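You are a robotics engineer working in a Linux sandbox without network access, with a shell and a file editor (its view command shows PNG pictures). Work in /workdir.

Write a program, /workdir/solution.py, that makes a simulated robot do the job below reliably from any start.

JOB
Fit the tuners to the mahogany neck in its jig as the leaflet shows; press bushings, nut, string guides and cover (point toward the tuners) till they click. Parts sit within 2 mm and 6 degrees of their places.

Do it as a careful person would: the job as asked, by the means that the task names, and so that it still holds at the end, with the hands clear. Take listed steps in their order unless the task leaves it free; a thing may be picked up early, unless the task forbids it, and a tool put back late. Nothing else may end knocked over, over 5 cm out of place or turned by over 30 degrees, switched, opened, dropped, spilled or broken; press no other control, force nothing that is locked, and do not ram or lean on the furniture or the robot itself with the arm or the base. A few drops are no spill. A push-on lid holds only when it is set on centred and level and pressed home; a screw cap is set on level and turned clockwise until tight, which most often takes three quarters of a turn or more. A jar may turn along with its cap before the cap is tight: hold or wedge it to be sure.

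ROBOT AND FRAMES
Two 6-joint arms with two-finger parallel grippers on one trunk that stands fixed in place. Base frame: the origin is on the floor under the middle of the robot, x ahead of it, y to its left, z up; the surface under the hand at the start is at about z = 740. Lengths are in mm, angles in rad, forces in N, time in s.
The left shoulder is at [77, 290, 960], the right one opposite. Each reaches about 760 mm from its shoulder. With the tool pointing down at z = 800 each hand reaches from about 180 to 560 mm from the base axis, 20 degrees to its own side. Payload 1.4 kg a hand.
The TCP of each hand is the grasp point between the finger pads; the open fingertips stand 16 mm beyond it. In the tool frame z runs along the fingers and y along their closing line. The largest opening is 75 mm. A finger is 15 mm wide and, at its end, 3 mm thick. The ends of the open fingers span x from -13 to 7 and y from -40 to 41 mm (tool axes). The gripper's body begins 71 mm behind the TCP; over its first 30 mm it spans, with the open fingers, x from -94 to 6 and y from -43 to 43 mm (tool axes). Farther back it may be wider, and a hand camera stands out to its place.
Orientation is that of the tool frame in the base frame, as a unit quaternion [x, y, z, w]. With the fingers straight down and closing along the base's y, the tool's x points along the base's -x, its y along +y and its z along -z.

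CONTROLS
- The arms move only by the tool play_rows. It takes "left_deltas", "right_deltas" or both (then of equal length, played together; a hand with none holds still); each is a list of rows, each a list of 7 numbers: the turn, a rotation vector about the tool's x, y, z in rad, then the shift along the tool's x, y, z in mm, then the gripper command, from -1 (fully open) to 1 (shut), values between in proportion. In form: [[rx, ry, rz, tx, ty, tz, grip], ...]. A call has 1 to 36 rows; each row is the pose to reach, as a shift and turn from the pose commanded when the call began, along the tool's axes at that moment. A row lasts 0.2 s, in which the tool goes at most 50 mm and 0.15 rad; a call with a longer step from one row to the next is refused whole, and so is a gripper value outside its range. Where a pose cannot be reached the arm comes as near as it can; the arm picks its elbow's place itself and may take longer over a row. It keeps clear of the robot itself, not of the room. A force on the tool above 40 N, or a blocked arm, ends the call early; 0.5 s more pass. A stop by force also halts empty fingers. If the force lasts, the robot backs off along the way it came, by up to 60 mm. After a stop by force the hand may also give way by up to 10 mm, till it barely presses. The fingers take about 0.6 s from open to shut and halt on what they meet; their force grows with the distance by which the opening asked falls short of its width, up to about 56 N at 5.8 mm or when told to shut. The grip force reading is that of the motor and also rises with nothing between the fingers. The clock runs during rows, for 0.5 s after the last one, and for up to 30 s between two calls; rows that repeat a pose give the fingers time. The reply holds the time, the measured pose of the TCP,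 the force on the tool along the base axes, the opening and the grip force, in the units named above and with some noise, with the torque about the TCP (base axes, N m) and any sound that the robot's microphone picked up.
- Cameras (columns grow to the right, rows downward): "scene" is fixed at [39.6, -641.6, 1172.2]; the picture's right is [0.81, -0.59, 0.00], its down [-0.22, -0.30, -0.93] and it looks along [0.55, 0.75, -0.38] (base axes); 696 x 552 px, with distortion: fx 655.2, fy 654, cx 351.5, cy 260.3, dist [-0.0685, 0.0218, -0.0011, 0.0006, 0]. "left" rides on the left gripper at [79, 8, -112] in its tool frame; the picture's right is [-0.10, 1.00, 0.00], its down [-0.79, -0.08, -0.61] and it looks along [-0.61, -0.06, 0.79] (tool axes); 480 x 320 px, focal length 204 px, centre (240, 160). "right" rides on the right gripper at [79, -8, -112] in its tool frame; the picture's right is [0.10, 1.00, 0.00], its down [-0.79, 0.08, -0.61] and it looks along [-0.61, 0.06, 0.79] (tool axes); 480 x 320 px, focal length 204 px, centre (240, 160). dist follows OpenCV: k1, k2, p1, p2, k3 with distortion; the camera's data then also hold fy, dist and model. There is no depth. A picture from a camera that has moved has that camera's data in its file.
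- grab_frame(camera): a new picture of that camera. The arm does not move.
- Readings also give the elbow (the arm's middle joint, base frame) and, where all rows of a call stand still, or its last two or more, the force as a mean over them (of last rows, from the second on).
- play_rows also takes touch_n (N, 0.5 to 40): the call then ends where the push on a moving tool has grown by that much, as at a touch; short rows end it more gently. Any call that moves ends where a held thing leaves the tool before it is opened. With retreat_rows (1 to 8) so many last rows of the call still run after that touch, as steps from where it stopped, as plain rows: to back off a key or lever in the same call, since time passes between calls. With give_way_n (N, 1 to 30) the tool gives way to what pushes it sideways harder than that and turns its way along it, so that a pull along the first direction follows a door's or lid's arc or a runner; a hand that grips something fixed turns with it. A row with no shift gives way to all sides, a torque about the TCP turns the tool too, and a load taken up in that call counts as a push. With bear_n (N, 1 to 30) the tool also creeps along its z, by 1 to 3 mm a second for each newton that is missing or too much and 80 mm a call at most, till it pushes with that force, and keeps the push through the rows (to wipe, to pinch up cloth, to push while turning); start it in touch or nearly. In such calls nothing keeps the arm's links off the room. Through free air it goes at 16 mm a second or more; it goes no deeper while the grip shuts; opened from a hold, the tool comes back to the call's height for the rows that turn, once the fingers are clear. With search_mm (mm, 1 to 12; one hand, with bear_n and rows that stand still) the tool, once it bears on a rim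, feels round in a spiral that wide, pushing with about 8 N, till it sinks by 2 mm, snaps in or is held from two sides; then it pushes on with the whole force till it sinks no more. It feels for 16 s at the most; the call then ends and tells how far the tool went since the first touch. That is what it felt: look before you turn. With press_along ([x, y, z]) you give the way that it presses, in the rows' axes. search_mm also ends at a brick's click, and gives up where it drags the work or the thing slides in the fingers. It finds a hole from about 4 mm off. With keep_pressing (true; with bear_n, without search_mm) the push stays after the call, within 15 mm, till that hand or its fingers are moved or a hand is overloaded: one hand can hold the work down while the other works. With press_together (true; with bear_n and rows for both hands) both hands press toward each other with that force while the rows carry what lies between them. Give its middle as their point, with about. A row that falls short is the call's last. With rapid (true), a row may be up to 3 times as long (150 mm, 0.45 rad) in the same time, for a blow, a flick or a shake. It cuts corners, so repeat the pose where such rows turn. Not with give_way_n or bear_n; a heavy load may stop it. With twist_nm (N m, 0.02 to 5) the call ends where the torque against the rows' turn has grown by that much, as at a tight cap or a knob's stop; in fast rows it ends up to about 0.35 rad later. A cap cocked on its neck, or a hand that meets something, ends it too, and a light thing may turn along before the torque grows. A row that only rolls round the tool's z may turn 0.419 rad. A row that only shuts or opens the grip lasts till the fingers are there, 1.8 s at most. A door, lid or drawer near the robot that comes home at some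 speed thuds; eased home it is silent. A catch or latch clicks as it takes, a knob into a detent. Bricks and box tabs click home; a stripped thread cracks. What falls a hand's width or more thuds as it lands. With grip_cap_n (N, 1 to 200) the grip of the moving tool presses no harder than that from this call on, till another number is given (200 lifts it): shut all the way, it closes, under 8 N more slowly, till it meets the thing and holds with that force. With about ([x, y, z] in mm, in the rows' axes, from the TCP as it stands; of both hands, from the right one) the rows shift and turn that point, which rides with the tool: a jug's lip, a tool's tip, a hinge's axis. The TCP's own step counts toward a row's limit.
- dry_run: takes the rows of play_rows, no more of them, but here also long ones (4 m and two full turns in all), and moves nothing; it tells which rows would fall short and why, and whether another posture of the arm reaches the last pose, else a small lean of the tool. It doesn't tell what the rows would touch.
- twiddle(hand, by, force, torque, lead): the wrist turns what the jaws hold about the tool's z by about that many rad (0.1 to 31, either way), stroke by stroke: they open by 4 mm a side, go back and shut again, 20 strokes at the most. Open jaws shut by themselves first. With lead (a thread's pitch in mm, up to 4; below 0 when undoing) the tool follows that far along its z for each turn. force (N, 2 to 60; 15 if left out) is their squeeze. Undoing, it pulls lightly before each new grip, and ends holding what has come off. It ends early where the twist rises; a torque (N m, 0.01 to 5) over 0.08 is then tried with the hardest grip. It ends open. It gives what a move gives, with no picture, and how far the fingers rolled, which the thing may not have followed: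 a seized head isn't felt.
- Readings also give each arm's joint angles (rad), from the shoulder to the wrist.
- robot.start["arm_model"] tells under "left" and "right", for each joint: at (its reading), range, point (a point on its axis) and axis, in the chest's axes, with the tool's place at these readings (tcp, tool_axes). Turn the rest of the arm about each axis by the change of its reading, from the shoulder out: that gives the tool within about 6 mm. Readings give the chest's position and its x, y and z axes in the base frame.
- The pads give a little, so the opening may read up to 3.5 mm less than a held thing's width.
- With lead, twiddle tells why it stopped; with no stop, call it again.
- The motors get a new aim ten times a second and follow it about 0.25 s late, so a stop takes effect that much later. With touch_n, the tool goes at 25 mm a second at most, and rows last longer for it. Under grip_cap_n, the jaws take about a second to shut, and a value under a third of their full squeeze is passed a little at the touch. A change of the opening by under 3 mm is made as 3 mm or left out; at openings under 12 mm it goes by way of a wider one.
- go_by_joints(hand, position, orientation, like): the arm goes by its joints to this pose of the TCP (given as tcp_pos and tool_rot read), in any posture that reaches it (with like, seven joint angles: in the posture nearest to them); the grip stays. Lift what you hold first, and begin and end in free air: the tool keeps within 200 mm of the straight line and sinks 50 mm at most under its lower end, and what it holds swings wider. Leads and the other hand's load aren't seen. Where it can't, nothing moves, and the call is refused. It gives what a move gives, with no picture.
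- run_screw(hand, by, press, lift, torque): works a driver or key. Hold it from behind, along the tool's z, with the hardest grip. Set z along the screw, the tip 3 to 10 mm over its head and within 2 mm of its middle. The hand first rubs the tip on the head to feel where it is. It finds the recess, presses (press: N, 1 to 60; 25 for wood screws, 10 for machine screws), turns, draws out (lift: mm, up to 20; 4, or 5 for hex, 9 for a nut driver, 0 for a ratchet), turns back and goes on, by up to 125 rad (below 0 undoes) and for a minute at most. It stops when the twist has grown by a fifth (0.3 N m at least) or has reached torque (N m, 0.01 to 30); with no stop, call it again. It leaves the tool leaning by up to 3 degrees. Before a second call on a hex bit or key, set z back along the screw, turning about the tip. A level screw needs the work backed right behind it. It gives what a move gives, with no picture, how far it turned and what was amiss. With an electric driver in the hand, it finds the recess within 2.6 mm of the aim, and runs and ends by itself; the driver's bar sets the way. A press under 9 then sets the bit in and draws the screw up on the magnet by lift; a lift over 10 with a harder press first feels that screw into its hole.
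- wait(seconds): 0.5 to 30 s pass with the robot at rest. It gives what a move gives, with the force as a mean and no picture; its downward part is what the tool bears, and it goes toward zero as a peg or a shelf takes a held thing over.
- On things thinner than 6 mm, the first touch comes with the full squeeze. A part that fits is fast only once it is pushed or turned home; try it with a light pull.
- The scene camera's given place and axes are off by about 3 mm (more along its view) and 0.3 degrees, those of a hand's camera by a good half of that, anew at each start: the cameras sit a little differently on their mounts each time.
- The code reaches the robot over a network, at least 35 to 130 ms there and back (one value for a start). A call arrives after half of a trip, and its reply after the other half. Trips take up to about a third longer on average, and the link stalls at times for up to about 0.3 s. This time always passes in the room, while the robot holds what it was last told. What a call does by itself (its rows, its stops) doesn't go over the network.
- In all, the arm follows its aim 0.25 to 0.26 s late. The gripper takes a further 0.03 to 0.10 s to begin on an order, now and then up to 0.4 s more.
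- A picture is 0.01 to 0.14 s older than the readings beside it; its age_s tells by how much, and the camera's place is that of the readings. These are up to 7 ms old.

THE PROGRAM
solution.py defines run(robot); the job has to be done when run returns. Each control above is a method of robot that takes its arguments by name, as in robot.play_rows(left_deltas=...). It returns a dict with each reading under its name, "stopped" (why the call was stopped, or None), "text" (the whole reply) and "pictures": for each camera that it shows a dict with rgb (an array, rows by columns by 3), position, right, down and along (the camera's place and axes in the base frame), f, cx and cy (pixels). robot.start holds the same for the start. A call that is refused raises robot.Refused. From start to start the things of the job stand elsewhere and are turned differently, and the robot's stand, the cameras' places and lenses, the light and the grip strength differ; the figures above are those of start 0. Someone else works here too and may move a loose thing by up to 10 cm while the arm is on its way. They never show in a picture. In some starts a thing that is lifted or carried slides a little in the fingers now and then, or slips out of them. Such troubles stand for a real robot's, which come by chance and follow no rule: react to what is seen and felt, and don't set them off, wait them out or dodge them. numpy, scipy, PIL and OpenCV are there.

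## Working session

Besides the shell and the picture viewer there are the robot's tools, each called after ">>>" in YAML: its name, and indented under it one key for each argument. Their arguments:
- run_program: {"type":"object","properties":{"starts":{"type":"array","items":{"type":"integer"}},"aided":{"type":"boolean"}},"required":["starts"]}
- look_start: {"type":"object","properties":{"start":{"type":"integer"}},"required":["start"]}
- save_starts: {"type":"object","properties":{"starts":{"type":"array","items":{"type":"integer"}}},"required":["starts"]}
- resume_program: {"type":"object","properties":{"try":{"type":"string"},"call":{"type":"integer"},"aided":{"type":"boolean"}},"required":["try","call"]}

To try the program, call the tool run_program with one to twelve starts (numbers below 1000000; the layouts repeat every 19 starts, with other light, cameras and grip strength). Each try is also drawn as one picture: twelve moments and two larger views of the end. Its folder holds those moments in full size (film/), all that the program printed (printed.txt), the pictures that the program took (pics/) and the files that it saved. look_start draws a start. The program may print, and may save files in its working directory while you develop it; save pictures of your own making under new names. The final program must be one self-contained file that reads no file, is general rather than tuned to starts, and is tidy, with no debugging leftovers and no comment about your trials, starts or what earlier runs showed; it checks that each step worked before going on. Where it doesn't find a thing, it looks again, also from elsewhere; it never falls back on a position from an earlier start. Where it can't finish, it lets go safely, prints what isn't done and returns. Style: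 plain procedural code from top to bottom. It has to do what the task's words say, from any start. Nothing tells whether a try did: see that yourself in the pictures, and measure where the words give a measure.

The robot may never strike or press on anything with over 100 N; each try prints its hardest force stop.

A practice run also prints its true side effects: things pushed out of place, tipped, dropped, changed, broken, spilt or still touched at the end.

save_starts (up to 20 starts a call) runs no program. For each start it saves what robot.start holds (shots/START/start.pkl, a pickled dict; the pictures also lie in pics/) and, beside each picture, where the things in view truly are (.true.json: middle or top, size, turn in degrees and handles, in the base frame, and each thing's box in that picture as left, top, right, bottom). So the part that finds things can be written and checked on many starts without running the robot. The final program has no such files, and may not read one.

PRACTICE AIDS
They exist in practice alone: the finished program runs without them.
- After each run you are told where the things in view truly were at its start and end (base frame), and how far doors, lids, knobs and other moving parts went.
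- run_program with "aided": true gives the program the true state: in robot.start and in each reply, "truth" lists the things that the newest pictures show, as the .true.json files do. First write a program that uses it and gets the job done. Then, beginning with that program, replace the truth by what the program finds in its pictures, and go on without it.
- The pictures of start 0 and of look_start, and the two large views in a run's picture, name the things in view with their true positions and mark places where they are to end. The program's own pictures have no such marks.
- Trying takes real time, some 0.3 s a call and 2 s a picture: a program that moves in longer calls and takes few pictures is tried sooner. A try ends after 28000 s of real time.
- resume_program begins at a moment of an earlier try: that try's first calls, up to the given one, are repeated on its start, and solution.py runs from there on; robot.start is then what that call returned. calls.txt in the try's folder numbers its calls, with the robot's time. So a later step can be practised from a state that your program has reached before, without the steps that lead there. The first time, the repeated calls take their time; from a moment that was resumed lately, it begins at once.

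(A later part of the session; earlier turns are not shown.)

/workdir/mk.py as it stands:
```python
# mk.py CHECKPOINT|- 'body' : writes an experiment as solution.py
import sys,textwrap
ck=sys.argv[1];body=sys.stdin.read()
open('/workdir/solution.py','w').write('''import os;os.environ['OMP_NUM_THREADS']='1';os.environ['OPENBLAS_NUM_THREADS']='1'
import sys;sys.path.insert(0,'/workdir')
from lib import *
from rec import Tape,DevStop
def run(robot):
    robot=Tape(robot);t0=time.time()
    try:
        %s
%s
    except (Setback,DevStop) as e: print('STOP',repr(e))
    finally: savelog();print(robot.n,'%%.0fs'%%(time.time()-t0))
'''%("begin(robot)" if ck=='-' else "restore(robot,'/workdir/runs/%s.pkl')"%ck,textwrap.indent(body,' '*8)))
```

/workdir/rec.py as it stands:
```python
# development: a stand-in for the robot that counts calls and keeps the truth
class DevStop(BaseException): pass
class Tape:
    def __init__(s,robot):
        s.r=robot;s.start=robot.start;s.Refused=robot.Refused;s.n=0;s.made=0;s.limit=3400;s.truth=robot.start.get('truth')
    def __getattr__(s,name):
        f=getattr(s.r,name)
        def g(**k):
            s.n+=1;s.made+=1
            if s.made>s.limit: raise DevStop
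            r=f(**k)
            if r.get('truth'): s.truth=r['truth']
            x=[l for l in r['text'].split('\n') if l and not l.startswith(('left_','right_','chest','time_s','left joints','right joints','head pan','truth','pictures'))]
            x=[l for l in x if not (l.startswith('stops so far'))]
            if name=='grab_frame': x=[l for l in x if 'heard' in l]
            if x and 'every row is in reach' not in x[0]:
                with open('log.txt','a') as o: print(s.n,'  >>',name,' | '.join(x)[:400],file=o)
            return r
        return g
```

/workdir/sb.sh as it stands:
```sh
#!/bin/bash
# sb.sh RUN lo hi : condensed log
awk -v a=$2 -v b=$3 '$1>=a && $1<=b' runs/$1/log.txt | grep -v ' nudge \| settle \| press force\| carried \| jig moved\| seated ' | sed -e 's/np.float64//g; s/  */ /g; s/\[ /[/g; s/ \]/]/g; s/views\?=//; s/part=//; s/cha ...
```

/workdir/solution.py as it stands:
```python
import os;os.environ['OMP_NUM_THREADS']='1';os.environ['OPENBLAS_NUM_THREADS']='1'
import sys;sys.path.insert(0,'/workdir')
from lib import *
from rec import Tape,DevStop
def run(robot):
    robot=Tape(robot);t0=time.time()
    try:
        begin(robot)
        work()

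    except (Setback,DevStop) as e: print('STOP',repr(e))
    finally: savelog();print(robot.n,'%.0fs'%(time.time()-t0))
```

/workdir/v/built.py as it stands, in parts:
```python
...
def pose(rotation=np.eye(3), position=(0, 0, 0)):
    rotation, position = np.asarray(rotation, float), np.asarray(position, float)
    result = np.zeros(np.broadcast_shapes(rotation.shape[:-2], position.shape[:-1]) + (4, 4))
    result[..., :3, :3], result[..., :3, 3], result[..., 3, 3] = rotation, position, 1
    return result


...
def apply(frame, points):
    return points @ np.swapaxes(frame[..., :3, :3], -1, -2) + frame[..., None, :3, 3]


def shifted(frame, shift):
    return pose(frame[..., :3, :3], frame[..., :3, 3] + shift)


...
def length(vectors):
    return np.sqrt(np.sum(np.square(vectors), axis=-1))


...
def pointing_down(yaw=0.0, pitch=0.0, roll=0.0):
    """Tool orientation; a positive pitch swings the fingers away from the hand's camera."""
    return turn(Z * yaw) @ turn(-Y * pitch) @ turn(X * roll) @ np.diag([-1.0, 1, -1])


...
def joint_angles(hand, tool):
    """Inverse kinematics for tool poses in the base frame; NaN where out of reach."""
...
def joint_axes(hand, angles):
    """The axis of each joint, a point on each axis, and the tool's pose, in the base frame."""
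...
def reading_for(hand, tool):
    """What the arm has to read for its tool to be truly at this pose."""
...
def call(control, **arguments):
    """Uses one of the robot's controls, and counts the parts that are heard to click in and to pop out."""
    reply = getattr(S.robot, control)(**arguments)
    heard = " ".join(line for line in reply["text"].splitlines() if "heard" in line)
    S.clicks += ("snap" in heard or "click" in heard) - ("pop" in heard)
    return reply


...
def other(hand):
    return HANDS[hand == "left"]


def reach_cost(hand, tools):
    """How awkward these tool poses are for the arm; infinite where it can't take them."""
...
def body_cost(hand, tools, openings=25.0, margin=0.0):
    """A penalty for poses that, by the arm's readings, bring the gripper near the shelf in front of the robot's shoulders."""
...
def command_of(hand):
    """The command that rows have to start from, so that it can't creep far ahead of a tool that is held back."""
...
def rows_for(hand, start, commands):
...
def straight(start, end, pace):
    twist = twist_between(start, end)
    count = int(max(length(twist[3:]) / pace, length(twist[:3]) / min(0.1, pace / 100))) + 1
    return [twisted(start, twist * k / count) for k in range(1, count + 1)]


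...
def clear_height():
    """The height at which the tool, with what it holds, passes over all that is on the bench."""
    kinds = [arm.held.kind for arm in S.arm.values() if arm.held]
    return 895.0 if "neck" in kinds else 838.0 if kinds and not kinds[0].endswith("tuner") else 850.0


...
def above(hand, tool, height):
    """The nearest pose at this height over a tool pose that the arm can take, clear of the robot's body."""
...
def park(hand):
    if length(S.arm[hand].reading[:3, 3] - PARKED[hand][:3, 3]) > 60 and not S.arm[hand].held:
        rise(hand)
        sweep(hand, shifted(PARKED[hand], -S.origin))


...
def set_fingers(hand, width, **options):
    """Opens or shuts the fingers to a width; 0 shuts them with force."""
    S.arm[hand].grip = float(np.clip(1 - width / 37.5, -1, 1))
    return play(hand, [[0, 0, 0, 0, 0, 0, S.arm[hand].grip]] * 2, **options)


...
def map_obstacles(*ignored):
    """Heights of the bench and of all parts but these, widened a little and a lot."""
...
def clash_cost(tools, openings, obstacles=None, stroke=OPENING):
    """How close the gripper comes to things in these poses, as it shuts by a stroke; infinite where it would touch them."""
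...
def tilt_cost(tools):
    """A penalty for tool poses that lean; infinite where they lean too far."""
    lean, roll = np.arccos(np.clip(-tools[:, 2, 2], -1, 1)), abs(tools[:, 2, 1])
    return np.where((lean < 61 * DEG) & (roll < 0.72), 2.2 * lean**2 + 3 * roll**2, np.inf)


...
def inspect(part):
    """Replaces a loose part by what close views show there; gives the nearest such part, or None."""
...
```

View /workdir/v/a.png

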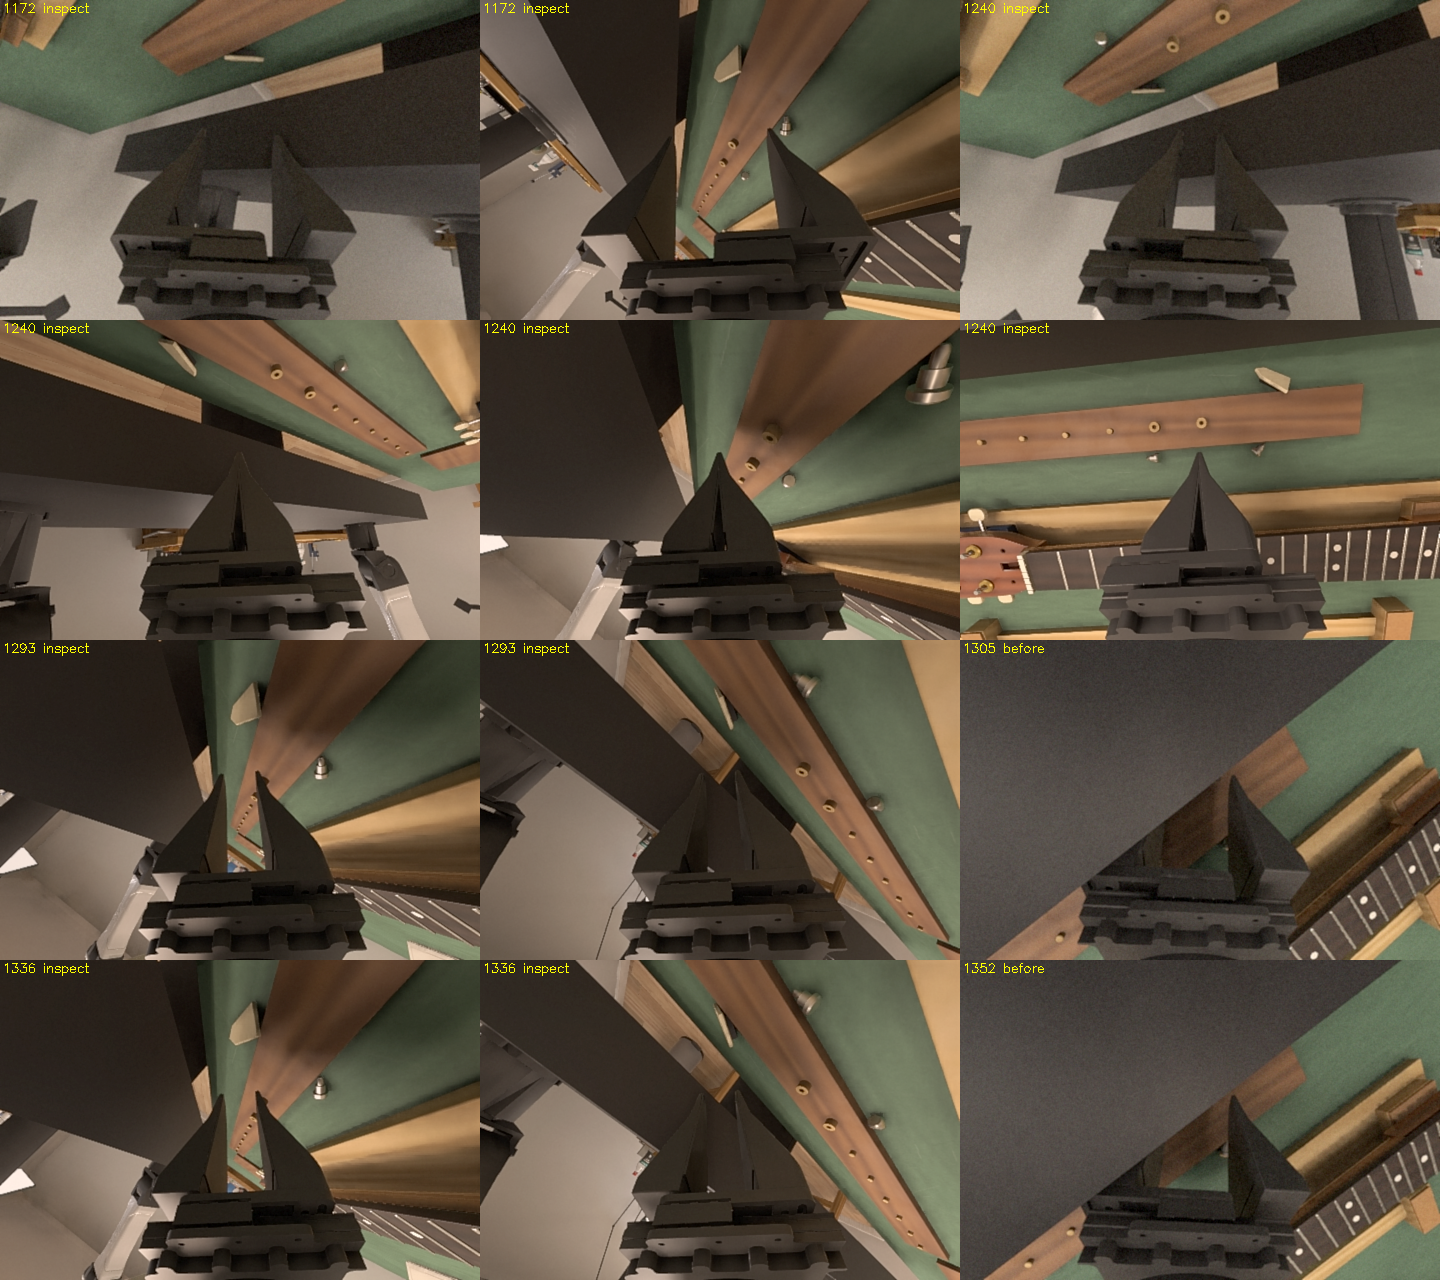

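```bash
cd /workdir && cat src/b_views.py | sed -n 1,149p; grep -n "SHELF" src/*.py | cut -c1-220; for r in runs/0[6-8]*_start{2,21,40,59}; do [ -f $r/log.txt ] && { echo == $r; grep -n "plan\|drag\|checkpoint" $r/log.txt | sed -n '/the nut/,$p' | cut -c1-150 | head -8; }; done
```

```text
# ---------------------------------------------------------------- pictures

FOCAL, CENTRE, PICTURE = 204.0, np.array([239.5, 159.5]), (320, 480)

# One finger in the tool frame, with y counted from its inner face: the outline that the camera
# sees, and its cross sections as (z, least x, greatest x, thickness).
FINGER_OUTLINE = np.array([[5.95, 18.35, -37.6], [5.83, 7.42, -11.29], [5.59, 2.69, 16.1], [5.82, 0, 15.15],
                           [-4.89, 0, 15.77], [-18.24, 0, 0.51], [-32.94, 0, -23.04]])
FINGER_SECTIONS = np.array([[16, -5, 6, 2.8], [0, -17, 6, 5.5], [-11, -28, 6, 7.4], [-30, -50, 6, 15],
                            [-45, -80, 6, 21], [-60, -94, 6, 24], [-72, -94, 6, 24]])
GRIPPER_BODY = np.array([[135, 222], [200, 216], [280, 216], [345, 222], [385, 240], [385, 320], [95, 320], [95, 240]])
SHELF = np.array([166.0, 460, 842])  # the front left corner of a shelf on the trunk, in the base frame


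def project(camera, points):
    """Pixel positions and depths of points."""
    local = (points - camera[:3, 3]) @ camera[:3, :3]
    return local[..., :2] * (FOCAL / np.maximum(local[..., 2:], 1)) + CENTRE, local[..., 2]


def rays(camera, pixels):
    local = np.concatenate([(pixels - CENTRE) / FOCAL, np.ones_like(pixels[..., :1])], -1)
    return unit(local @ camera[:3, :3].T)


def on_level(camera, pixels, height):
    """Where the rays through these pixels meet a level plane."""
    direction = rays(camera, np.asarray(pixels, float))
    return camera[:3, 3] + direction * ((height - camera[2, 3]) / np.minimum(direction[..., 2:], -1e-3))


def sample(image, pixels, how=cv2.INTER_LINEAR):
    flat = pixels.reshape(-1, 2).astype(np.float32)
    grid = np.zeros((len(flat) // 2048 + 1, min(len(flat) + 1, 2048), 2), np.float32)
    grid.reshape(-1, 2)[:len(flat)] = flat
    values = cv2.remap(image, grid, None, how, borderMode=cv2.BORDER_REPLICATE)
    return values.reshape((-1,) + image.shape[2:])[:len(flat)].reshape(pixels.shape[:-1] + image.shape[2:])


def edge_geometry(camera, points, tangents):
    """Pixels of edge points, the edge's normals there, and the pixels per mm across the edge."""
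    pixels, depth = project(camera, points)
    offset = (pixels - CENTRE) / FOCAL
    local = tangents @ camera[:3, :3]
    along = unit(local[..., :2] - offset * local[..., 2:])
    normals = np.stack([-along[..., 1], along[..., 0]], -1)
    gain = np.concatenate([normals, -np.sum(normals * offset, -1, keepdims=True)], -1) @ camera[:3, :3].T
    return pixels, normals, gain * (FOCAL / np.maximum(depth, 1))[..., None], depth


def best_peaks(strength, merit, steps):
    """For each row, the place of the peak in strength that has most merit, and that merit."""
    peak = np.zeros(strength.shape, bool)
    peak[:, 1:-1] = (strength[:, 1:-1] >= strength[:, :-2]) & (strength[:, 1:-1] > strength[:, 2:])
    merit = np.where(peak, merit, 0)
    rows, index = np.arange(len(merit)), np.clip(merit.argmax(1), 1, len(steps) - 2)
    before, top, after = (strength[rows, index + k] for k in (-1, 0, 1))
    between = np.clip((before - after) / np.minimum(before - 2 * top + after, -1e-6), -1, 1)
    return steps[index] + between * (steps[1] - steps[0]) / 2, merit[rows, index]


def fill(image, pixels, value):
    if len(pixels):
        hull = cv2.convexHull(np.round(np.clip(pixels, -3e4, 3e4) * 16).astype(np.int32))
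        cv2.fillConvexPoly(image, hull, value, shift=4)


def silhouette(camera, points):
    """Pixels of a convex set of points, cut off where it passes behind the camera."""
    depth = project(camera, points)[1] - 15
    front, back = np.nonzero((depth[:, None] > 0) & (depth[None] <= 0))
    cuts = points[front] + (points[back] - points[front]) * (depth[front] / (depth[front] - depth[back]))[:, None]
    return project(camera, np.vstack([points[depth > 0], cuts]))[0]


def robot_mask(hand, camera):
    """Where the picture shows the gripper or the shelf on the robot's trunk."""
    arm, mask = S.arm[hand], np.zeros(PICTURE, np.uint8)
    fill(mask, silhouette(camera, SHELF * [(1, 1, 1), (1, -1, 1), (-1, -1, 1), (-1, 1, 1)] - S.origin), 1)
    corners = np.array([[[x, y, z] for x in (low, high) for y in (0, thick)] for z, low, high, thick in FINGER_SECTIONS])
    for side in (1, -1):
        pixels = project(inverse(arm.tool_in_camera), (corners + Y * arm.width / 2) * [1, side, 1])[0]
        for k in range(len(pixels) - 1):
            fill(mask, pixels[k:k + 2].reshape(-1, 2), 1)
    cv2.fillPoly(mask, [GRIPPER_BODY], 1)
    mask = cv2.dilate(mask, cv2.getStructuringElement(cv2.MORPH_ELLIPSE, (5, 5)))
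    mask[[0, -1]] = mask[:, [0, -1]] = 1
    return mask


def mat_tone(tone, before):
    """The green mat's tone in a picture: that of the pixels that look as it did before, or at first of the greenest."""
    tones = cv2.GaussianBlur(tone, (0, 0), 1.5)[::2, ::2].reshape(-1, 3)
    tones = tones[tones[:, 2] > 3.5]
    if before is None:
        before = np.median(tones[np.argsort(tones[:, 0] + tones[:, 1])[:3000]], 0)
    alike = length(tones[:, :2] - before[:2]) < 0.08
    return np.median(tones[alike], 0) if alike.sum() > 600 else before


def read_camera(arm, picture):
    """Brings the tool's reading up to date by the camera's, less what the two usually differ by in tool and base axes."""
    given = pose(turn(turn_of(np.c_[picture["right"], picture["down"], picture["along"]])), picture["position"])
    basis, gap = np.c_[arm.reading[:3, :3], np.eye(3)], twist_between(arm.reading @ arm.mount, given)
    arm.gaps = 0.97 * arm.gaps + basis.T @ np.c_[basis, gap[:3], gap[3:]]
    usual = basis @ np.linalg.solve(arm.gaps[:, :6] + 0.2 * np.eye(6), arm.gaps[:, 6:])
    arm.reading = twisted(given, -usual.T.ravel()) @ inverse(arm.mount)


def snap(hand):
    """A picture from a hand's camera, with colours as log ratios against the green mat."""
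    arm, picture = S.arm[hand], call("grab_frame", camera=hand)["pictures"][hand]
    read_camera(arm, picture)
    rgb = picture["rgb"].astype(np.float32)
    logs = np.log(rgb + 2)
    tone = np.dstack([logs[..., 0] - logs[..., 1], logs[..., 2] - logs[..., 1], logs[..., 1]])
    arm.mat = mat_tone(tone, arm.mat)
    camera = true_camera(hand, arm.reading, arm.angles, arm.slack)
    return Record(hand=hand, rgb=rgb, tone=tone - arm.mat, mat=arm.mat, mask=robot_mask(hand, camera), camera=camera,
                  matches=0, neck_matches=0)


def fit_fingers(hand, shots):
    """Finds the tool's pose in the camera's frame from the fingers' outline at several openings."""
    arm, steps = S.arm[hand], np.arange(-8, 8.1, 0.5)
    points, tangents = np.concatenate([
        [np.linspace(start, end, count + 2)[1:-1], np.tile(unit(end - start), (count, 1))]
        for start, end, count in zip(FINGER_OUTLINE, FINGER_OUTLINE[1:], (8, 8, 1, 3, 7, 5))], 1)
    prior, twist = np.diag(1 / np.array([0.002] * 3 + [1.6] * 3) ** 2), np.zeros(6)
    for reach in (6, 4, 2.5, 1.5, 1.5):
        camera, normal, pull, count = twisted(arm.mount, twist), prior.copy(), -prior @ twist, 0
        for view, width in shots:
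            for side in (1, -1):
                edge = (points + Y * width / 2) * [1, side, 1]
                pixels, normals, gain, _ = edge_geometry(camera, edge, tangents * [side, 1, side])
                profile = sample(view.rgb.mean(2), pixels[:, None] + normals[:, None] * steps[:, None], cv2.INTER_CUBIC)
                rise = np.roll(profile, -1, 1) - np.roll(profile, 1, 1)
                error, merit = best_peaks(rise, rise * (abs(steps) < reach), steps)
                weight = (merit > 10) / (max(reach / 5, 0.25) ** 2 + error**2)
                slopes = -np.c_[np.cross(edge - camera[:3, 3], gain), gain]
                normal += slopes.T * weight @ slopes
                pull += slopes.T @ (weight * error)
                count += np.sum((merit > 10) & (abs(error) < 0.5))
        twist += np.linalg.solve(normal, pull)
    if count < 25 * len(shots):
        raise Setback(f"the {hand} fingers don't stand out in the picture")
    arm.tool_in_camera = inverse(twisted(arm.mount, twist))
src/b_views.py:14:SHELF = np.array([166.0, 460, 842])  # the front left corner of a shelf on the trunk, in the base frame
src/b_views.py:81:    fill(mask, silhouette(camera, SHELF * [(1, 1, 1), (1, -1, 1), (-1, -1, 1), (-1, 1, 1)] - S.origin), 1)
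src/h_handle.py:24:    over_shelf = spot + S.origin + sights * (SHELF[2] - spot[2]) / sights[:, 2:]
src/h_handle.py:25:    common = (4 * np.any(ground_at(line) > line[..., 2] - 3, 1) + np.clip((SHELF[:2] + radius + 20 - abs(over_shelf[:, :2])).min(1) / 2, 0, 20)
== runs/060_start2
1688:1701 checkpoint name=the nut
1693:1712 plan move=None
1703:1757 plan move=None
1704:1759 drag cost=23.07 hand=right way=[-11.  -19.1   0. ] part=<cover [-162.8  359.3  742.7] t39 c0.84 e0.59>
1729:1787 plan move=None
1730:1789 drag cost=63.25 hand=right way=[ -0. -36.   0.] part=<cover [-175.4  353.9  749.7] t51 c0.47 e0.34>
1745:1843 plan move=None
1772:2117 plan move=None
== runs/062_start2
== runs/063_start2
== runs/064_start2
1850:1685 checkpoint name=the nut
1864:1720 plan move=None
1865:1722 drag cost=36.76 hand=left way=[-0.1 70.   0. ] part=<cover [-162.2  359.2  742.7] t39 c0.73 e0.46>
1895:1809 plan move=hand=right width=36.10 direct=False cost=22.03
1965:1894 plan move=hand=left width=37.20 direct=False cost=23.43
2009:1934 plan move=hand=right width=20.80 direct=True cost=3.44
2174:2014 pressplan hand=left cost=inf yaw=0 pitch=5
2198:2034 checkpoint name=the cover
== runs/070_start2
== runs/062_start21
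== runs/062_start40
== runs/071_start59
== runs/080_start59
== runs/086_start59
1127:1162 checkpoint name=the nut
1141:1198 plan move=None
1144:1204 drag cost=46.04 hand=right way=[ -0. -70.   0.] part=<cover [-163.   359.2  742.4] t38 c0.87 e0.54>
1177:1298 plan move=hand=right width=37.20 direct=False cost=56.90
1194:1345 plan move=hand=right width=37.20 direct=False cost=68.63
1238:1762 plan move=hand=right width=37.20 direct=False cost=79.64
1257:1813 plan move=hand=right width=37.20 direct=False cost=99.06
1274:1860 plan move=hand=right width=37.20 direct=False cost=116.26
```

```bash
cd /workdir && ./sb.sh 086_start59 1172 1240 230 | cut -c1-230 | head -50; cat src/e_motion.py
```

```text
1172 inspect m66/0,m107/16 <cover [-168.2 362.2 742.9] t0 c0.91 e0.79> found=<cover [-163. 359.2 742.4] t38 c0.87 e0.54>
1176 >> dry_run right hand would fall short: row 8 (row 8: the arm would meet the robot's body; short by 12.0 mm and 0.0 rad; another posture of the arm reaches the last pose)
1178 >> dry_run left hand would fall short: row 8 (row 8: the arm would meet the robot's body; short by 18.0 mm and 0.0 rad; no clear posture reaches the last pose from here; it does with the tool turned by [-0.192, 0.14, 0.122] r
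1180 >> dry_run right hand would fall short: row 8 (row 8: the arm would meet the robot's body; short by 10.0 mm and 0.0 rad; another posture of the arm reaches the last pose)
1182 >> dry_run left hand would fall short: row 8, 9 (row 8: the arm would meet the robot's body; short by 20.0 mm and 0.0 rad; no clear posture reaches the last pose from here; it does with the tool turned by [-0.192, 0.14, 0.122
1184 >> dry_run right hand would fall short: row 7, 8, 9 (row 7: the arm would meet the robot's body; short by 18.0 mm and 0.0 rad; another posture of the arm reaches the last pose)
1186 >> dry_run left hand would fall short: row 8, 9 (row 8: the arm would meet the robot's body; short by 21.0 mm and 0.0 rad; no clear posture reaches the last pose from here; it does with the tool turned by [-0.192, 0.14, 0.122
1188 >> dry_run right hand would fall short: row 8 (row 8: the arm would meet the robot's body; short by 15.0 mm and 0.0 rad; another posture of the arm reaches the last pose)
1190 >> dry_run left hand would fall short: row 8, 9 (row 8: the arm would meet the robot's body; short by 21.0 mm and 0.0 rad; no clear posture reaches the last pose from here; it does with the tool turned by [-0.192, 0.14, 0.122
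1192 >> dry_run right hand would fall short: row 8, 9 (row 8: the arm would meet the robot's body; short by 22.0 mm and 0.0 rad; another posture of the arm reaches the last pose)
1194 >> dry_run left hand would fall short: row 8, 9 (row 8: the arm would meet the robot's body; short by 23.0 mm and 0.0 rad; no clear posture reaches the last pose from here; it does with the tool turned by [-0.192, 0.14, 0.122
1196 >> dry_run right hand would fall short: row 8 (row 8: the arm would meet the robot's body; short by 13.0 mm and 0.0 rad; another posture of the arm reaches the last pose)
1198 >> dry_run left hand would fall short: row 8, 9 (row 8: the arm would meet the robot's body; short by 23.0 mm and 0.0 rad; no clear posture reaches the last pose from here; it does with the tool turned by [-0.192, 0.14, 0.122
1198 plan move=None
1200 >> dry_run left hand would fall short: row 7 (row 7: the arm would meet the robot's body; short by 5.0 mm and 0.0 rad; another posture of the arm reaches the last pose)
1202 >> dry_run left hand would fall short: row 7, 8, 9, 10 (row 7: the arm would meet the robot's body; short by 13.0 mm and 0.0 rad; another posture of the arm reaches the last pose)
1204 drag cost=46.04 hand=right way=[-0. -70. 0.] <cover [-163. 359.2 742.4] t38 c0.87 e0.54>
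1213 >> play_rows right hand out of reach, approached as far as the arm can: row 2 (row 2: the arm would meet the robot's body; short by 5.0 mm and 0.017 rad)
1214 >> play_rows right hand out of reach, approached as far as the arm can: row 2 (row 2: the arm would meet the robot's body; short by 5.0 mm and 0.017 rad)
1215 >> play_rows right hand out of reach, approached as far as the arm can: row 2 (row 2: the arm would meet the robot's body; short by 4.0 mm and 0.017 rad)
1216 >> play_rows right hand out of reach, approached as far as the arm can: row 3 (row 3: the arm would meet the robot's body; short by 3.0 mm and 0.017 rad)
1217 >> play_rows right hand out of reach, approached as far as the arm can: row 2 (row 2: the arm would meet the robot's body; short by 5.0 mm and 0.017 rad)
1240 inspect m106/0,m201/0,m85/10,m300/82 <cover [-163. 292.2 742.4] t38 c0.87 e0.54> found=
1240 setback the cover isn't where it was put


# ---------------------------------------------------------------- moving the arms

STIFFNESS = np.array([80, 80, 80, 10, 10, 10]) * 1e3  # of the joints, in N mm a rad
PRELOAD = 5.0  # the force with which the tool stays on a part between two pushes
MOST_STRAIN = 0.183  # in rad; an arm whose big joints are wound up farther counts as blocked
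WINDUP_LIMITS = np.array([0.015, 0.015, 0.015, 0.04, 0.04, 0.04])
TRUNK = np.array([(0, 0, 829), (148, 425, 27)])  # the middle and the half sizes of the shelf, in the base frame
# Balls that enclose the gripper: centre, radius, and the share of the opening by which each moves outward.
GRIPPER_BALLS = np.array([(87, 0, -126, 25, 0), (-21, 11, -71, 45, 0), (-52, 0, -150, 42, 0), (-101, 29, -50, 5, 0),
                          (0, 0, 3, 21, 0.5), (-15, -8, -35, 41, 0.5), (-82, 13, -67, 26, 0.5),
                          (6, 9, -17, 17, 0.5), (6, 14, -29, 17, 0.5), (6, 19, -41, 17, 0.5), (6, 23, -55, 17, 0.5)])
PARKED = {"left": pose(pointing_down(0.6), (250, 500, 930)), "right": pose(pointing_down(-0.6), (250, -520, 930))}


def other(hand):
    return HANDS[hand == "left"]


def reach_cost(hand, tools):
    """How awkward these tool poses are for the arm; infinite where it can't take them."""
    angles = joint_angles(hand, shifted(tools, S.origin))
    offsets = S.state[ARM_STATE[hand]][:6]
    room = np.minimum(angles - offsets - LOWER, UPPER - angles + offsets).min(-1)
    stretch = 5 * np.maximum(1.55 - angles[..., 2], 0) ** 2 + 60 * np.maximum(0.65 - angles[..., 2], 0)
    return np.where((room > 0.06) & (angles[..., 2] > 0.45), stretch + 12 * np.maximum(0.3 - room, 0) ** 2, np.inf)


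def body_cost(hand, tools, openings=25.0, margin=0.0):
    """A penalty for poses that, by the arm's readings, bring the gripper near the shelf in front of the robot's shoulders."""
    centres = GRIPPER_BALLS[:, :3] + np.reshape(openings, (-1, 1, 1)) * GRIPPER_BALLS[:, 4:] * Y
    points = apply(shifted(tools, S.origin), np.concatenate([centres, centres * [1, -1, 1]], 1))
    near = points[..., 0].min(-1) < TRUNK[1, 0] + 80
    if near.any():
        probe = pose(pointing_down(), tools[near][:, :3, 3].mean(0))
        points = points + (reading_for(hand, probe) - shifted(probe, S.origin))[:3] @ [0, 0, -70, 1]
    beyond = abs(points - TRUNK[0]) - TRUNK[1]
    room = (length(np.maximum(beyond, 0)) + np.minimum(beyond.max(-1), 0) - np.tile(GRIPPER_BALLS[:, 3], 2)).min(-1) - margin
    return np.where(room > 0, (np.maximum(17 - room, 0) / 6) ** 2, np.inf)


def with_lag(hand, reading, angles, lag):
    """The command that lies ahead of a reading by these joint angles, and by those that bear the load."""
    axes, points, frame = joint_axes(hand, angles)
    strain = np.cross(axes, reading[:3, 3] - points)[:, 2] * S.arm[hand].load / STIFFNESS
    return joint_axes(hand, angles + lag + strain)[2] @ inverse(frame) @ reading


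def relax(hand):
    """Takes the arm's command to be just what it reads."""
    arm = S.arm[hand]
    arm.lag, arm.windup, arm.command = np.zeros(6), np.zeros(6), arm.reading


def command_of(hand):
    """The command that rows have to start from, so that it can't creep far ahead of a tool that is held back."""
    arm = S.arm[hand]
    expected = with_lag(hand, arm.reading, arm.angles, arm.lag + arm.windup)
    if arm.load or arm.command is None:
        arm.command = expected
    surplus = twist_between(expected, arm.command)
    return twisted(expected, surplus * (1 - 9 / max(length(surplus * [100, 100, 100, 1, 1, 1]), 9)))


def rows_for(hand, start, commands):
    steps = inverse(start) @ np.array(commands)
    turns = turn_of(steps)
    for before, vector in zip(turns, turns[1:]):
        if length(vector - before) > np.pi:
            vector -= 2 * np.pi * unit(vector)
    return np.c_[turns, steps[:, :3, 3], np.full(len(steps), S.arm[hand].grip)].tolist()


def play(hand, rows, **options):
    """Plays rows, and notices when a part leaves the fingers."""
    steps = np.vstack([np.r_[np.zeros(6), rows[0][6]], rows])
    splits = np.maximum(length(np.diff(steps[:, :3], axis=0)) / 0.14, length(np.diff(steps[:, 3:6], axis=0)) / 45).astype(int) + 1
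    rows = np.vstack([np.linspace(before, row, count + 1)[1:] for before, row, count in zip(steps, steps[1:], splits)])[:36]
    reply = call("play_rows", **{hand + "_deltas": rows.tolist()}, **options)
    take_readings(reply)
    if S.arm[hand].angles[2] < 0.9:  # a stretched arm goes on swinging for a while
        take_readings(call("wait", seconds=1.0))
    if reply["stopped"]:
        relax(hand)
    elif "out of reach" in reply["text"] or S.arm[hand].command is None:
        S.arm[hand].command = None
    else:
        S.arm[hand].command = S.arm[hand].command @ pose(turn(rows[-1, :3]), rows[-1, 3:6])
    for each in HANDS:
        check_grip(each)
    return reply


def falls_short(hand, rows):
    return "fall short" in call("dry_run", **{hand + "_deltas": rows})["text"]


def check_grip(hand):
    arm = S.arm[hand]
    if arm.held and not max(arm.held.width - 4.5, 2.5) < arm.width < arm.held.width + 2.5:
        note("lost", width=arm.width, at=tool_pose(hand)[:3, 3])
        kind, arm.held, arm.load = arm.held.kind, None, 0.0
        S.missed_at = None if kind == "neck" else tool_pose(hand)[:3, 3]
        raise Setback(f"the {kind} isn't in the fingers as it should be")


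def friction_band(angles):
    """How far each joint trails its command while it turns; the shoulder's friction grows with its load."""
    spread = UPPER_ARM * np.sin(angles[1]) + FOREARM * np.sin(angles[1] + angles[2] - ELBOW_BEND)
    return np.array([0.004, 0.004 + 2.4e-5 * spread, 0.0085, 0.0065, 0.006, 0.005])


def follow(hand, readings, **options):
    """Leads the arm through these readings, allowing for the friction in its joints.

    arm.lag tells where each joint's command stands in the band within which the joint sticks,
    and arm.windup how far it has gone beyond that while the tool was held up.
    """
    arm = S.arm[hand]
    path = joint_angles(hand, np.array([arm.reading, *readings]))
    path = np.where(np.isnan(path), arm.angles, path)
    start, commands = command_of(hand), []
    for reading, before, angles in zip(readings, path, path[1:]):
        pull = np.clip(abs(angles - before) / 0.001 - 0.3, 0, 1)
        arm.lag = arm.lag + pull * (np.sign(angles - before) * friction_band(angles) - arm.lag)
        commands.append(with_lag(hand, reading, angles, arm.lag))
    arm.windup = np.zeros(6)
    return play(hand, rows_for(hand, start, commands), **options)


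def jacobian(hand, point):
    """The twist about a point of the tool that each joint makes."""
    arm = S.arm[hand]
    axes, points, _ = joint_axes(hand, arm.angles)
    lever = (arm.reading @ np.r_[point, 1])[:3] - points
    return np.c_[axes, np.cross(axes, lever)].T


def nudge(hand, tool, point, stiffness, pace=3.0):
    """A small move that brings a point of the tool to its place, at the cost of a slight turn.

    Turning a joint backward is unsure, so joints that would have to are left out where others can do the job.
    """
    arm, now = S.arm[hand], tool_pose(hand)
    miss = twist_between(now @ pose(position=point), tool @ pose(position=point))
    weights = np.r_[stiffness, 1, 1, 1]
    slopes, band = jacobian(hand, point) * weights[:, None], friction_band(arm.angles)
    best = (np.inf, None)
    for used in np.ndindex((2,) * 6):
        active = slopes * used
        step = np.linalg.solve(active.T @ active + 400 * np.eye(6), active.T @ (weights * miss))
        doubt = (0.14 * abs(np.sign(step) * band - arm.lag) + 0.0003) * used
        cost = np.sum((weights * miss - active @ step) ** 2) + np.sum((slopes * doubt) ** 2) + 400 * step @ step
        best = min(best, (cost, step), key=lambda option: option[0])
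    step, start, angles = best[1], arm.reading, arm.angles
    edge = np.where(step != 0, np.sign(step) * band, arm.lag)
    lag = arm.lag + 0.8 * (edge - arm.lag)
    count, kept = int(length(miss[3:]) / pace) + 1, np.clip(arm.windup, -WINDUP_LIMITS, WINDUP_LIMITS) * (miss[5] < 0.5)
    commands = [with_lag(hand, start, angles, lag + kept + step * (k + 1) / count) for k in range(count)]
    reply = play(hand, rows_for(hand, command_of(hand), commands))
    moved = arm.angles - angles
    note("nudge", ask=(step * 1e3).round().astype(int).tolist(), got=(moved * 1e3).round().astype(int).tolist(), surplus=twist_between(with_lag(hand, arm.reading, arm.angles, edge), arm.reading if arm.command is None else arm.command))
    if not reply["stopped"]:
        ahead = lag + step - moved
        arm.lag = np.where((moved * step > 0) & (abs(moved) > 0.0015), edge, np.clip(ahead, -band, band))
        held_up = slopes[5] @ (moved - step) > min(1.0, -0.6 * miss[5]) and miss[5] < -0.5
        arm.windup = (kept + ahead - arm.lag) * held_up
    return reply


def press(hand, point, peaks):
    """Pushes straight down through a point of the tool and eases off again, harder each time, until something clicks.

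    Each joint is wound up by just the torque that it has to bear, so that the soft wrist doesn't fold.
    """
    arm = S.arm[hand]
    start, angles, strain = arm.reading, arm.angles, -jacobian(hand, point)[5] / STIFFNESS
    command = command_of(hand)
    peaks = np.unique(np.minimum(peaks, MOST_STRAIN / abs(strain[:3]).max()))
    swells = [PRELOAD + (peak - PRELOAD) * np.sin(np.linspace(0, np.pi, 30)) for peak in peaks]
    for forces in [np.linspace(0, PRELOAD, 8), *swells]:
        commands = [with_lag(hand, start, angles, arm.lag + force * strain) for force in forces]
        rows = rows_for(hand, command, commands)
        if falls_short(hand, rows):
            break
        stopped = play(hand, rows)["stopped"]
        command = arm.reading if stopped else commands[-1]
        note("press", force=forces.max(), read=arm.force, moved=twist_between(start @ pose(position=point), arm.reading @ pose(position=point)))
        if S.clicks > 0 or stopped:
            break
    play(hand, rows_for(hand, command, straight(command, start, 10)))
    arm.lag, arm.windup = np.zeros(6), np.zeros(6)


def bear(hand, load):
    """Winds the joints up to carry this weight."""
    arm = S.arm[hand]
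    before = with_lag(hand, arm.reading, arm.angles, arm.lag)
    arm.load, arm.command = load, None
    play(hand, rows_for(hand, before, straight(before, with_lag(hand, arm.reading, arm.angles, arm.lag), 3)))


def straight(start, end, pace):
    twist = twist_between(start, end)
    count = int(max(length(twist[3:]) / pace, length(twist[:3]) / min(0.1, pace / 100))) + 1
    return [twisted(start, twist * k / count) for k in range(1, count + 1)]


def glide(hand, tool, pace=20.0, **options):
    """Moves the tool straight to a pose, at so many mm a row."""
    readings = straight(S.arm[hand].reading, reading_for(hand, tool), pace)
    for first in range(0, len(readings), 36):
        reply = follow(hand, readings[first:first + 36], **options)
        if reply["stopped"]:
            break
    return reply


def miss_of(hand, tool, point=12 * Z):
    """How far a point of the tool is from where it would be in this pose."""
    return (tool @ np.r_[point, 1] - tool_pose(hand) @ np.r_[point, 1])[:3]


def settle(hand, tool, across, along, tries, point=12 * Z, pace=3.0, lever=0.0):
    """Nudges the tool until its point is so near its place, sideways and in height; a swing counts as at this lever."""
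    def is_near():
        miss = miss_of(hand, tool, point)
        note("settle", miss=miss, across=across, q3=S.arm[hand].angles[2], swing=twist_between(tool_pose(hand), tool)[2] / DEG)
        return np.hypot(length(miss[:2]), lever * twist_between(tool_pose(hand), tool)[2]) < across and abs(miss[2]) < along

    for _ in range(tries):
        if is_near() or nudge(hand, tool, point, [70, 70, max(70, 2 * lever)], pace)["stopped"]:
            break
    return is_near()


def clear_height():
    """The height at which the tool, with what it holds, passes over all that is on the bench."""
    kinds = [arm.held.kind for arm in S.arm.values() if arm.held]
    return 895.0 if "neck" in kinds else 838.0 if kinds and not kinds[0].endswith("tuner") else 850.0


def rise(hand):
    """Lifts the tool, drawing it toward the shoulder where the arm is too short."""
    tool = tool_pose(hand)
    if tool[2, 3] < clear_height() - 8:
        glide(hand, above(hand, tool, clear_height()))


def above(hand, tool, height):
    """The nearest pose at this height over a tool pose that the arm can take, clear of the robot's body."""
    inward = unit((np.array([60, 300 * SIDE[hand], 0]) - S.origin - tool[:3, 3]) * [1, 1, 0])
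    lifted = shifted(tool, Z * max(height - tool[2, 3], 0))
    changes = np.array([(lean, back, 0) for back in (0, 10, 25, 50) for lean in (0, 0.1, 0.2, 0.35)] + [(0, 0, ahead) for ahead in (15, 30, 50)])
    options = np.array([twisted(lifted, np.r_[np.cross(Z, inward) * lean, inward * back + ahead * X]) for lean, back, ahead in changes])
    ways = np.array([[twisted(tool, share * twist_between(tool, option)) for share in (0.25, 0.5, 0.75, 1)] for option in options])
    crowding = np.minimum(body_cost(hand, ways, S.arm[hand].width), 30).mean(1)
    return options[np.argmin(np.minimum(reach_cost(hand, options), 50) + 0.5 * crowding + changes @ [3, 0.08, 0.02])]


def sweep(hand, tool, pace=30.0):
    """Swings the arm through free air by its joints, never lower than on a straight line."""
    arm, goal = S.arm[hand], reading_for(hand, tool)
    start, end = arm.angles, joint_angles(hand, goal)
    if np.isnan(end).any():
        raise Setback(f"a place is out of the {hand} arm's reach")
    shares = np.linspace(0, 1, 41)
    path = np.array([joint_axes(hand, start + share * (end - start))[2] for share in shares])
    misfit = twist_between(path[0], arm.reading), twist_between(path[-1], goal)
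    path = np.array([twisted(step, (1 - share) * misfit[0] + share * misfit[1]) for step, share in zip(path, shares)])
    path[:, 2, 3] = np.maximum(path[:, 2, 3], np.linspace(path[0, 2, 3], path[-1, 2, 3], 41))
    effort = np.maximum(length(np.diff(path[:, :3, 3], axis=0)) / pace, length(turn_of(inverse(path[:-1]) @ path[1:])) / (pace / 260))
    effort = np.r_[0, np.cumsum(effort + 1e-9)]
    count = int(effort[-1]) + 1
    places = np.interp(np.arange(1, count + 1) * effort[-1] / count, effort, np.arange(41))
    readings = [twisted(path[k], (place - k) * twist_between(path[k], path[k + 1]))
                for place, k in zip(places, np.minimum(places.astype(int), 39))]
    for first in range(0, count, 24):
        if follow(hand, readings[first:first + 24])["stopped"]:
            raise Setback(f"the {hand} arm was stopped on its way")
    arm.command = None


def park(hand):
    if length(S.arm[hand].reading[:3, 3] - PARKED[hand][:3, 3]) > 60 and not S.arm[hand].held:
        rise(hand)
        sweep(hand, shifted(PARKED[hand], -S.origin))


def travel(hand, tool, slack=15.0):
    """Takes the tool up, across and down to within so much of a pose, with the other arm out of the way."""
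    park(other(hand))
    S.active = hand
    rise(hand)
    sweep(hand, above(hand, tool, clear_height()))
    for _ in range(2):
        if length(miss_of(hand, tool)) > 5 and glide(hand, tool)["stopped"]:
            raise Setback(f"the {hand} hand was stopped")
    if length(miss_of(hand, tool)) > slack:
        raise Setback(f"the {hand} hand didn't get to its place")


def can_reach(hand, tools):
    """Asks the robot whether the arm gets through these poses without meeting the robot's body, and notes if it doesn't."""
    arm, top = S.arm[hand], above(hand, tools[0], clear_height())
    readings = [reading_for(hand, tool) for tool in (top, *straight(top, tools[0], 25), *tools[1:])]
    end = joint_angles(hand, readings[0])
    if not np.isnan(end).any():
        park(other(hand))
        way = np.array([joint_axes(hand, angles)[2] for angles in np.linspace(arm.angles, end, 6)[1:-1]])
        way[:, 2, 3] = np.maximum(way[:, 2, 3], np.linspace(arm.reading[2, 3], readings[0][2, 3], 6)[1:-1])
        if not falls_short(hand, rows_for(hand, command_of(hand), [*way, *readings])):
            return True
    arm.refused.append(tools[-1])
    return False


def set_fingers(hand, width, **options):
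    """Opens or shuts the fingers to a width; 0 shuts them with force."""
    S.arm[hand].grip = float(np.clip(1 - width / 37.5, -1, 1))
    return play(hand, [[0, 0, 0, 0, 0, 0, S.arm[hand].grip]] * 2, **options)


def viewpoint(hand, target, distance, yaw=None, steepness=18 * DEG):
    """A tool pose from which the camera sees the target from this far, well ahead of the fingers."""
    outward = target + S.origin - [60, 300 * SIDE[hand], 0]
    wanted = np.arctan2(outward[1], outward[0]) if yaw is None else yaw
    options, costs = [], []
    for swing in np.arange(-90, 91, 15) * DEG:
        for pitch in np.arange(-20, 41, 10) * DEG:
            rotation = pointing_down(wanted + swing, pitch)
            sight = rotation @ [-np.sin(steepness), 0, np.cos(steepness)]
            options.append(pose(rotation, target - distance * sight - rotation @ S.arm[hand].mount[:3, 3]))
            costs.append(abs(swing) + 2 * abs(pitch))
    options = np.array(options)
    options[:, 2, 3] = np.maximum(options[:, 2, 3], 825)
    nearness = np.maximum(170 - (options @ S.arm[hand].mount)[:, 0, 3] - S.origin[0], 0) / 20
    costs = costs + reach_cost(hand, options) + body_cost(hand, options, S.arm[hand].width, 10) + nearness
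    return options[np.argmin(costs)], np.min(costs)
```

```bash
cd /workdir && python mk.py 086_start59/ck_1162 <<'E'
import re
part=[p for p in S.parts if p.kind=='cover'][0]
part=inspect(part)
print(part.frame.round(2), S.origin)
map_obstacles(part)
model=S.shapes['cover']
skin, hub = apply(part.frame, model.skin[:, :3]), apply(part.frame, np.array([model.weight], float))[0]
top=skin[np.argmax(skin[:, 2] - 0.3 * length(skin[:, :2] - hub[:2]))]
print(top,hub)
rows=[]
for hand in HANDS:
    park(other(hand)); set_fingers(hand,0)
    tools=[];keys=[]
    for yaw in range(0,360,15):
        for pitch in (-45,-35,-25,-15,0,15,25,35,48,58):
            for roll in (-30,-15,0,15,30):
                R=pointing_down(yaw*DEG,pitch*DEG,roll*DEG)
                tip=(0.5+5.3*np.sign(pitch))*X+16.3*Z
                tools.append(pose(R,top-R@tip));keys.append((yaw,pitch,roll))
    tools=np.array(tools)
    rc=reach_cost(hand,tools);bc=body_cost(hand,tools,0.0);cc=clash_cost(tools,0.0,stroke=0);tc=tilt_cost(tools)
    ok=np.nonzero(rc+bc+cc+tc<np.inf)[0]
    print(hand,len(ok))
    arm=S.arm[hand]
    for k in ok[np.argsort((rc+bc+cc+tc)[ok])][:60]:
        tl=[shifted(tools[k],20*Z),tools[k],shifted(tools[k],-10*Z)]
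        top_=above(hand,tl[0],clear_height())
        readings=[reading_for(hand,t) for t in (top_,*straight(top_,tl[0],25),*tl[1:])]
        end=joint_angles(hand,readings[0])
        if np.isnan(end).any(): continue
        way=np.array([joint_axes(hand,a)[2] for a in np.linspace(arm.angles,end,6)[1:-1]])
        way[:,2,3]=np.maximum(way[:,2,3],np.linspace(arm.reading[2,3],readings[0][2,3],6)[1:-1])
        rr=rows_for(hand,command_of(hand),[*way,*readings])
        t=call('dry_run',**{hand+'_deltas':rr})['text']
        rows.append((hand,keys[k],rc[k],bc[k],cc[k],tc[k],len(rr),t,readings[-2],joint_angles(hand,readings[-2])))
pickle.dump(rows,open('rows.pkl','wb'))
E
```

```text
(no output)
```

>>> resume_program:
  try: "runs/086_start59"
  call: 1162
  aided: true

```text
start 59: the program ran to its end; ended at 1505 s after 134 calls; force stops 0; side effects: none; picture: runs/087_start59/film.png
truly, at the start (base frame, mm): mahogany neck middle [483.0, 54.0, 777.0], turned -89.0 degrees; bass side tuner middle [189.0, -406.0, 761.0], turned 96.0 degrees; bass side tuner middle [268.0, -287.0, 767.0], turned -23.0 degrees; bass side tuner middle [509.0, -311.0, 758.0], turned -26.0 degrees; treble side tuner middle [252.0, -386.0, 767.0], turned -178.0 degrees; treble side tuner middle [345.0, -394.0, 767.0], turned 90.0 degrees; treble side tuner middle [463.0, -431.0, 767.0], turned -159.0 degrees; tuner bushing middle [246.0, 16.0, 744.0], turned -74.0 degrees; tuner bushing middle [247.0, -118.0, 744.0], turned 151.0 degrees; tuner bushing middle [229.0, 106.0, 753.0], turned 141.0 degrees; tuner bushing middle [182.0, -117.0, 746.0], turned 107.0 degrees; tuner bushing middle [212.0, -167.0, 753.0], turned -90.0 degrees; tuner bushing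 middle [179.0, -181.0, 744.0], turned -90.0 degrees; bone nut middle [214.0, 244.0, 751.0], turned 86.0 degrees; string guide middle [243.0, 180.0, 744.0], turned 127.0 degrees; string guide middle [244.0, 64.0, 744.0], turned -90.0 degrees
truly, at the end (base frame, mm): mahogany neck middle [343.0, 71.0, 783.0], turned -90.0 degrees; treble side tuner middle [307.0, -209.0, 777.0], turned 90.0 degrees; treble side tuner middle [307.0, -169.0, 777.0], turned 90.0 degrees; tuner bushing middle [322.0, -166.0, 783.0], turned -139.0 degrees; tuner bushing middle [364.0, -126.0, 783.0], turned -43.0 degrees; tuner bushing middle [364.0, -166.0, 783.0], turned -90.0 degrees; tuner bushing middle [322.0, -126.0, 783.0], turned 44.0 degrees; bone nut middle [343.0, -63.0, 795.0], turned -90.0 degrees; truss rod cover middle [176.0, 192.0, 746.0], turned -119.0 degrees; string guide middle [243.0, 180.0, 744.0], turned 127.0 degrees; string guide middle [244.0, 64.0, 744.0], turned -90.0 degrees; tuner board middle [345.0, -355.0, 744.0], turned -90.0 degrees
[[   0.69    0.48   -0.53 -163.1 ]
 [  -0.38    0.88    0.3   358.98]
 [   0.61   -0.01    0.79  742.18]
 [   0.      0.      0.      1.  ]] [ 351.69 -169.85    0.  ]
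[-162.9   357.22  754.25] [-166.3   360.79  746.92]
left 138
right 61
1296 39s
```

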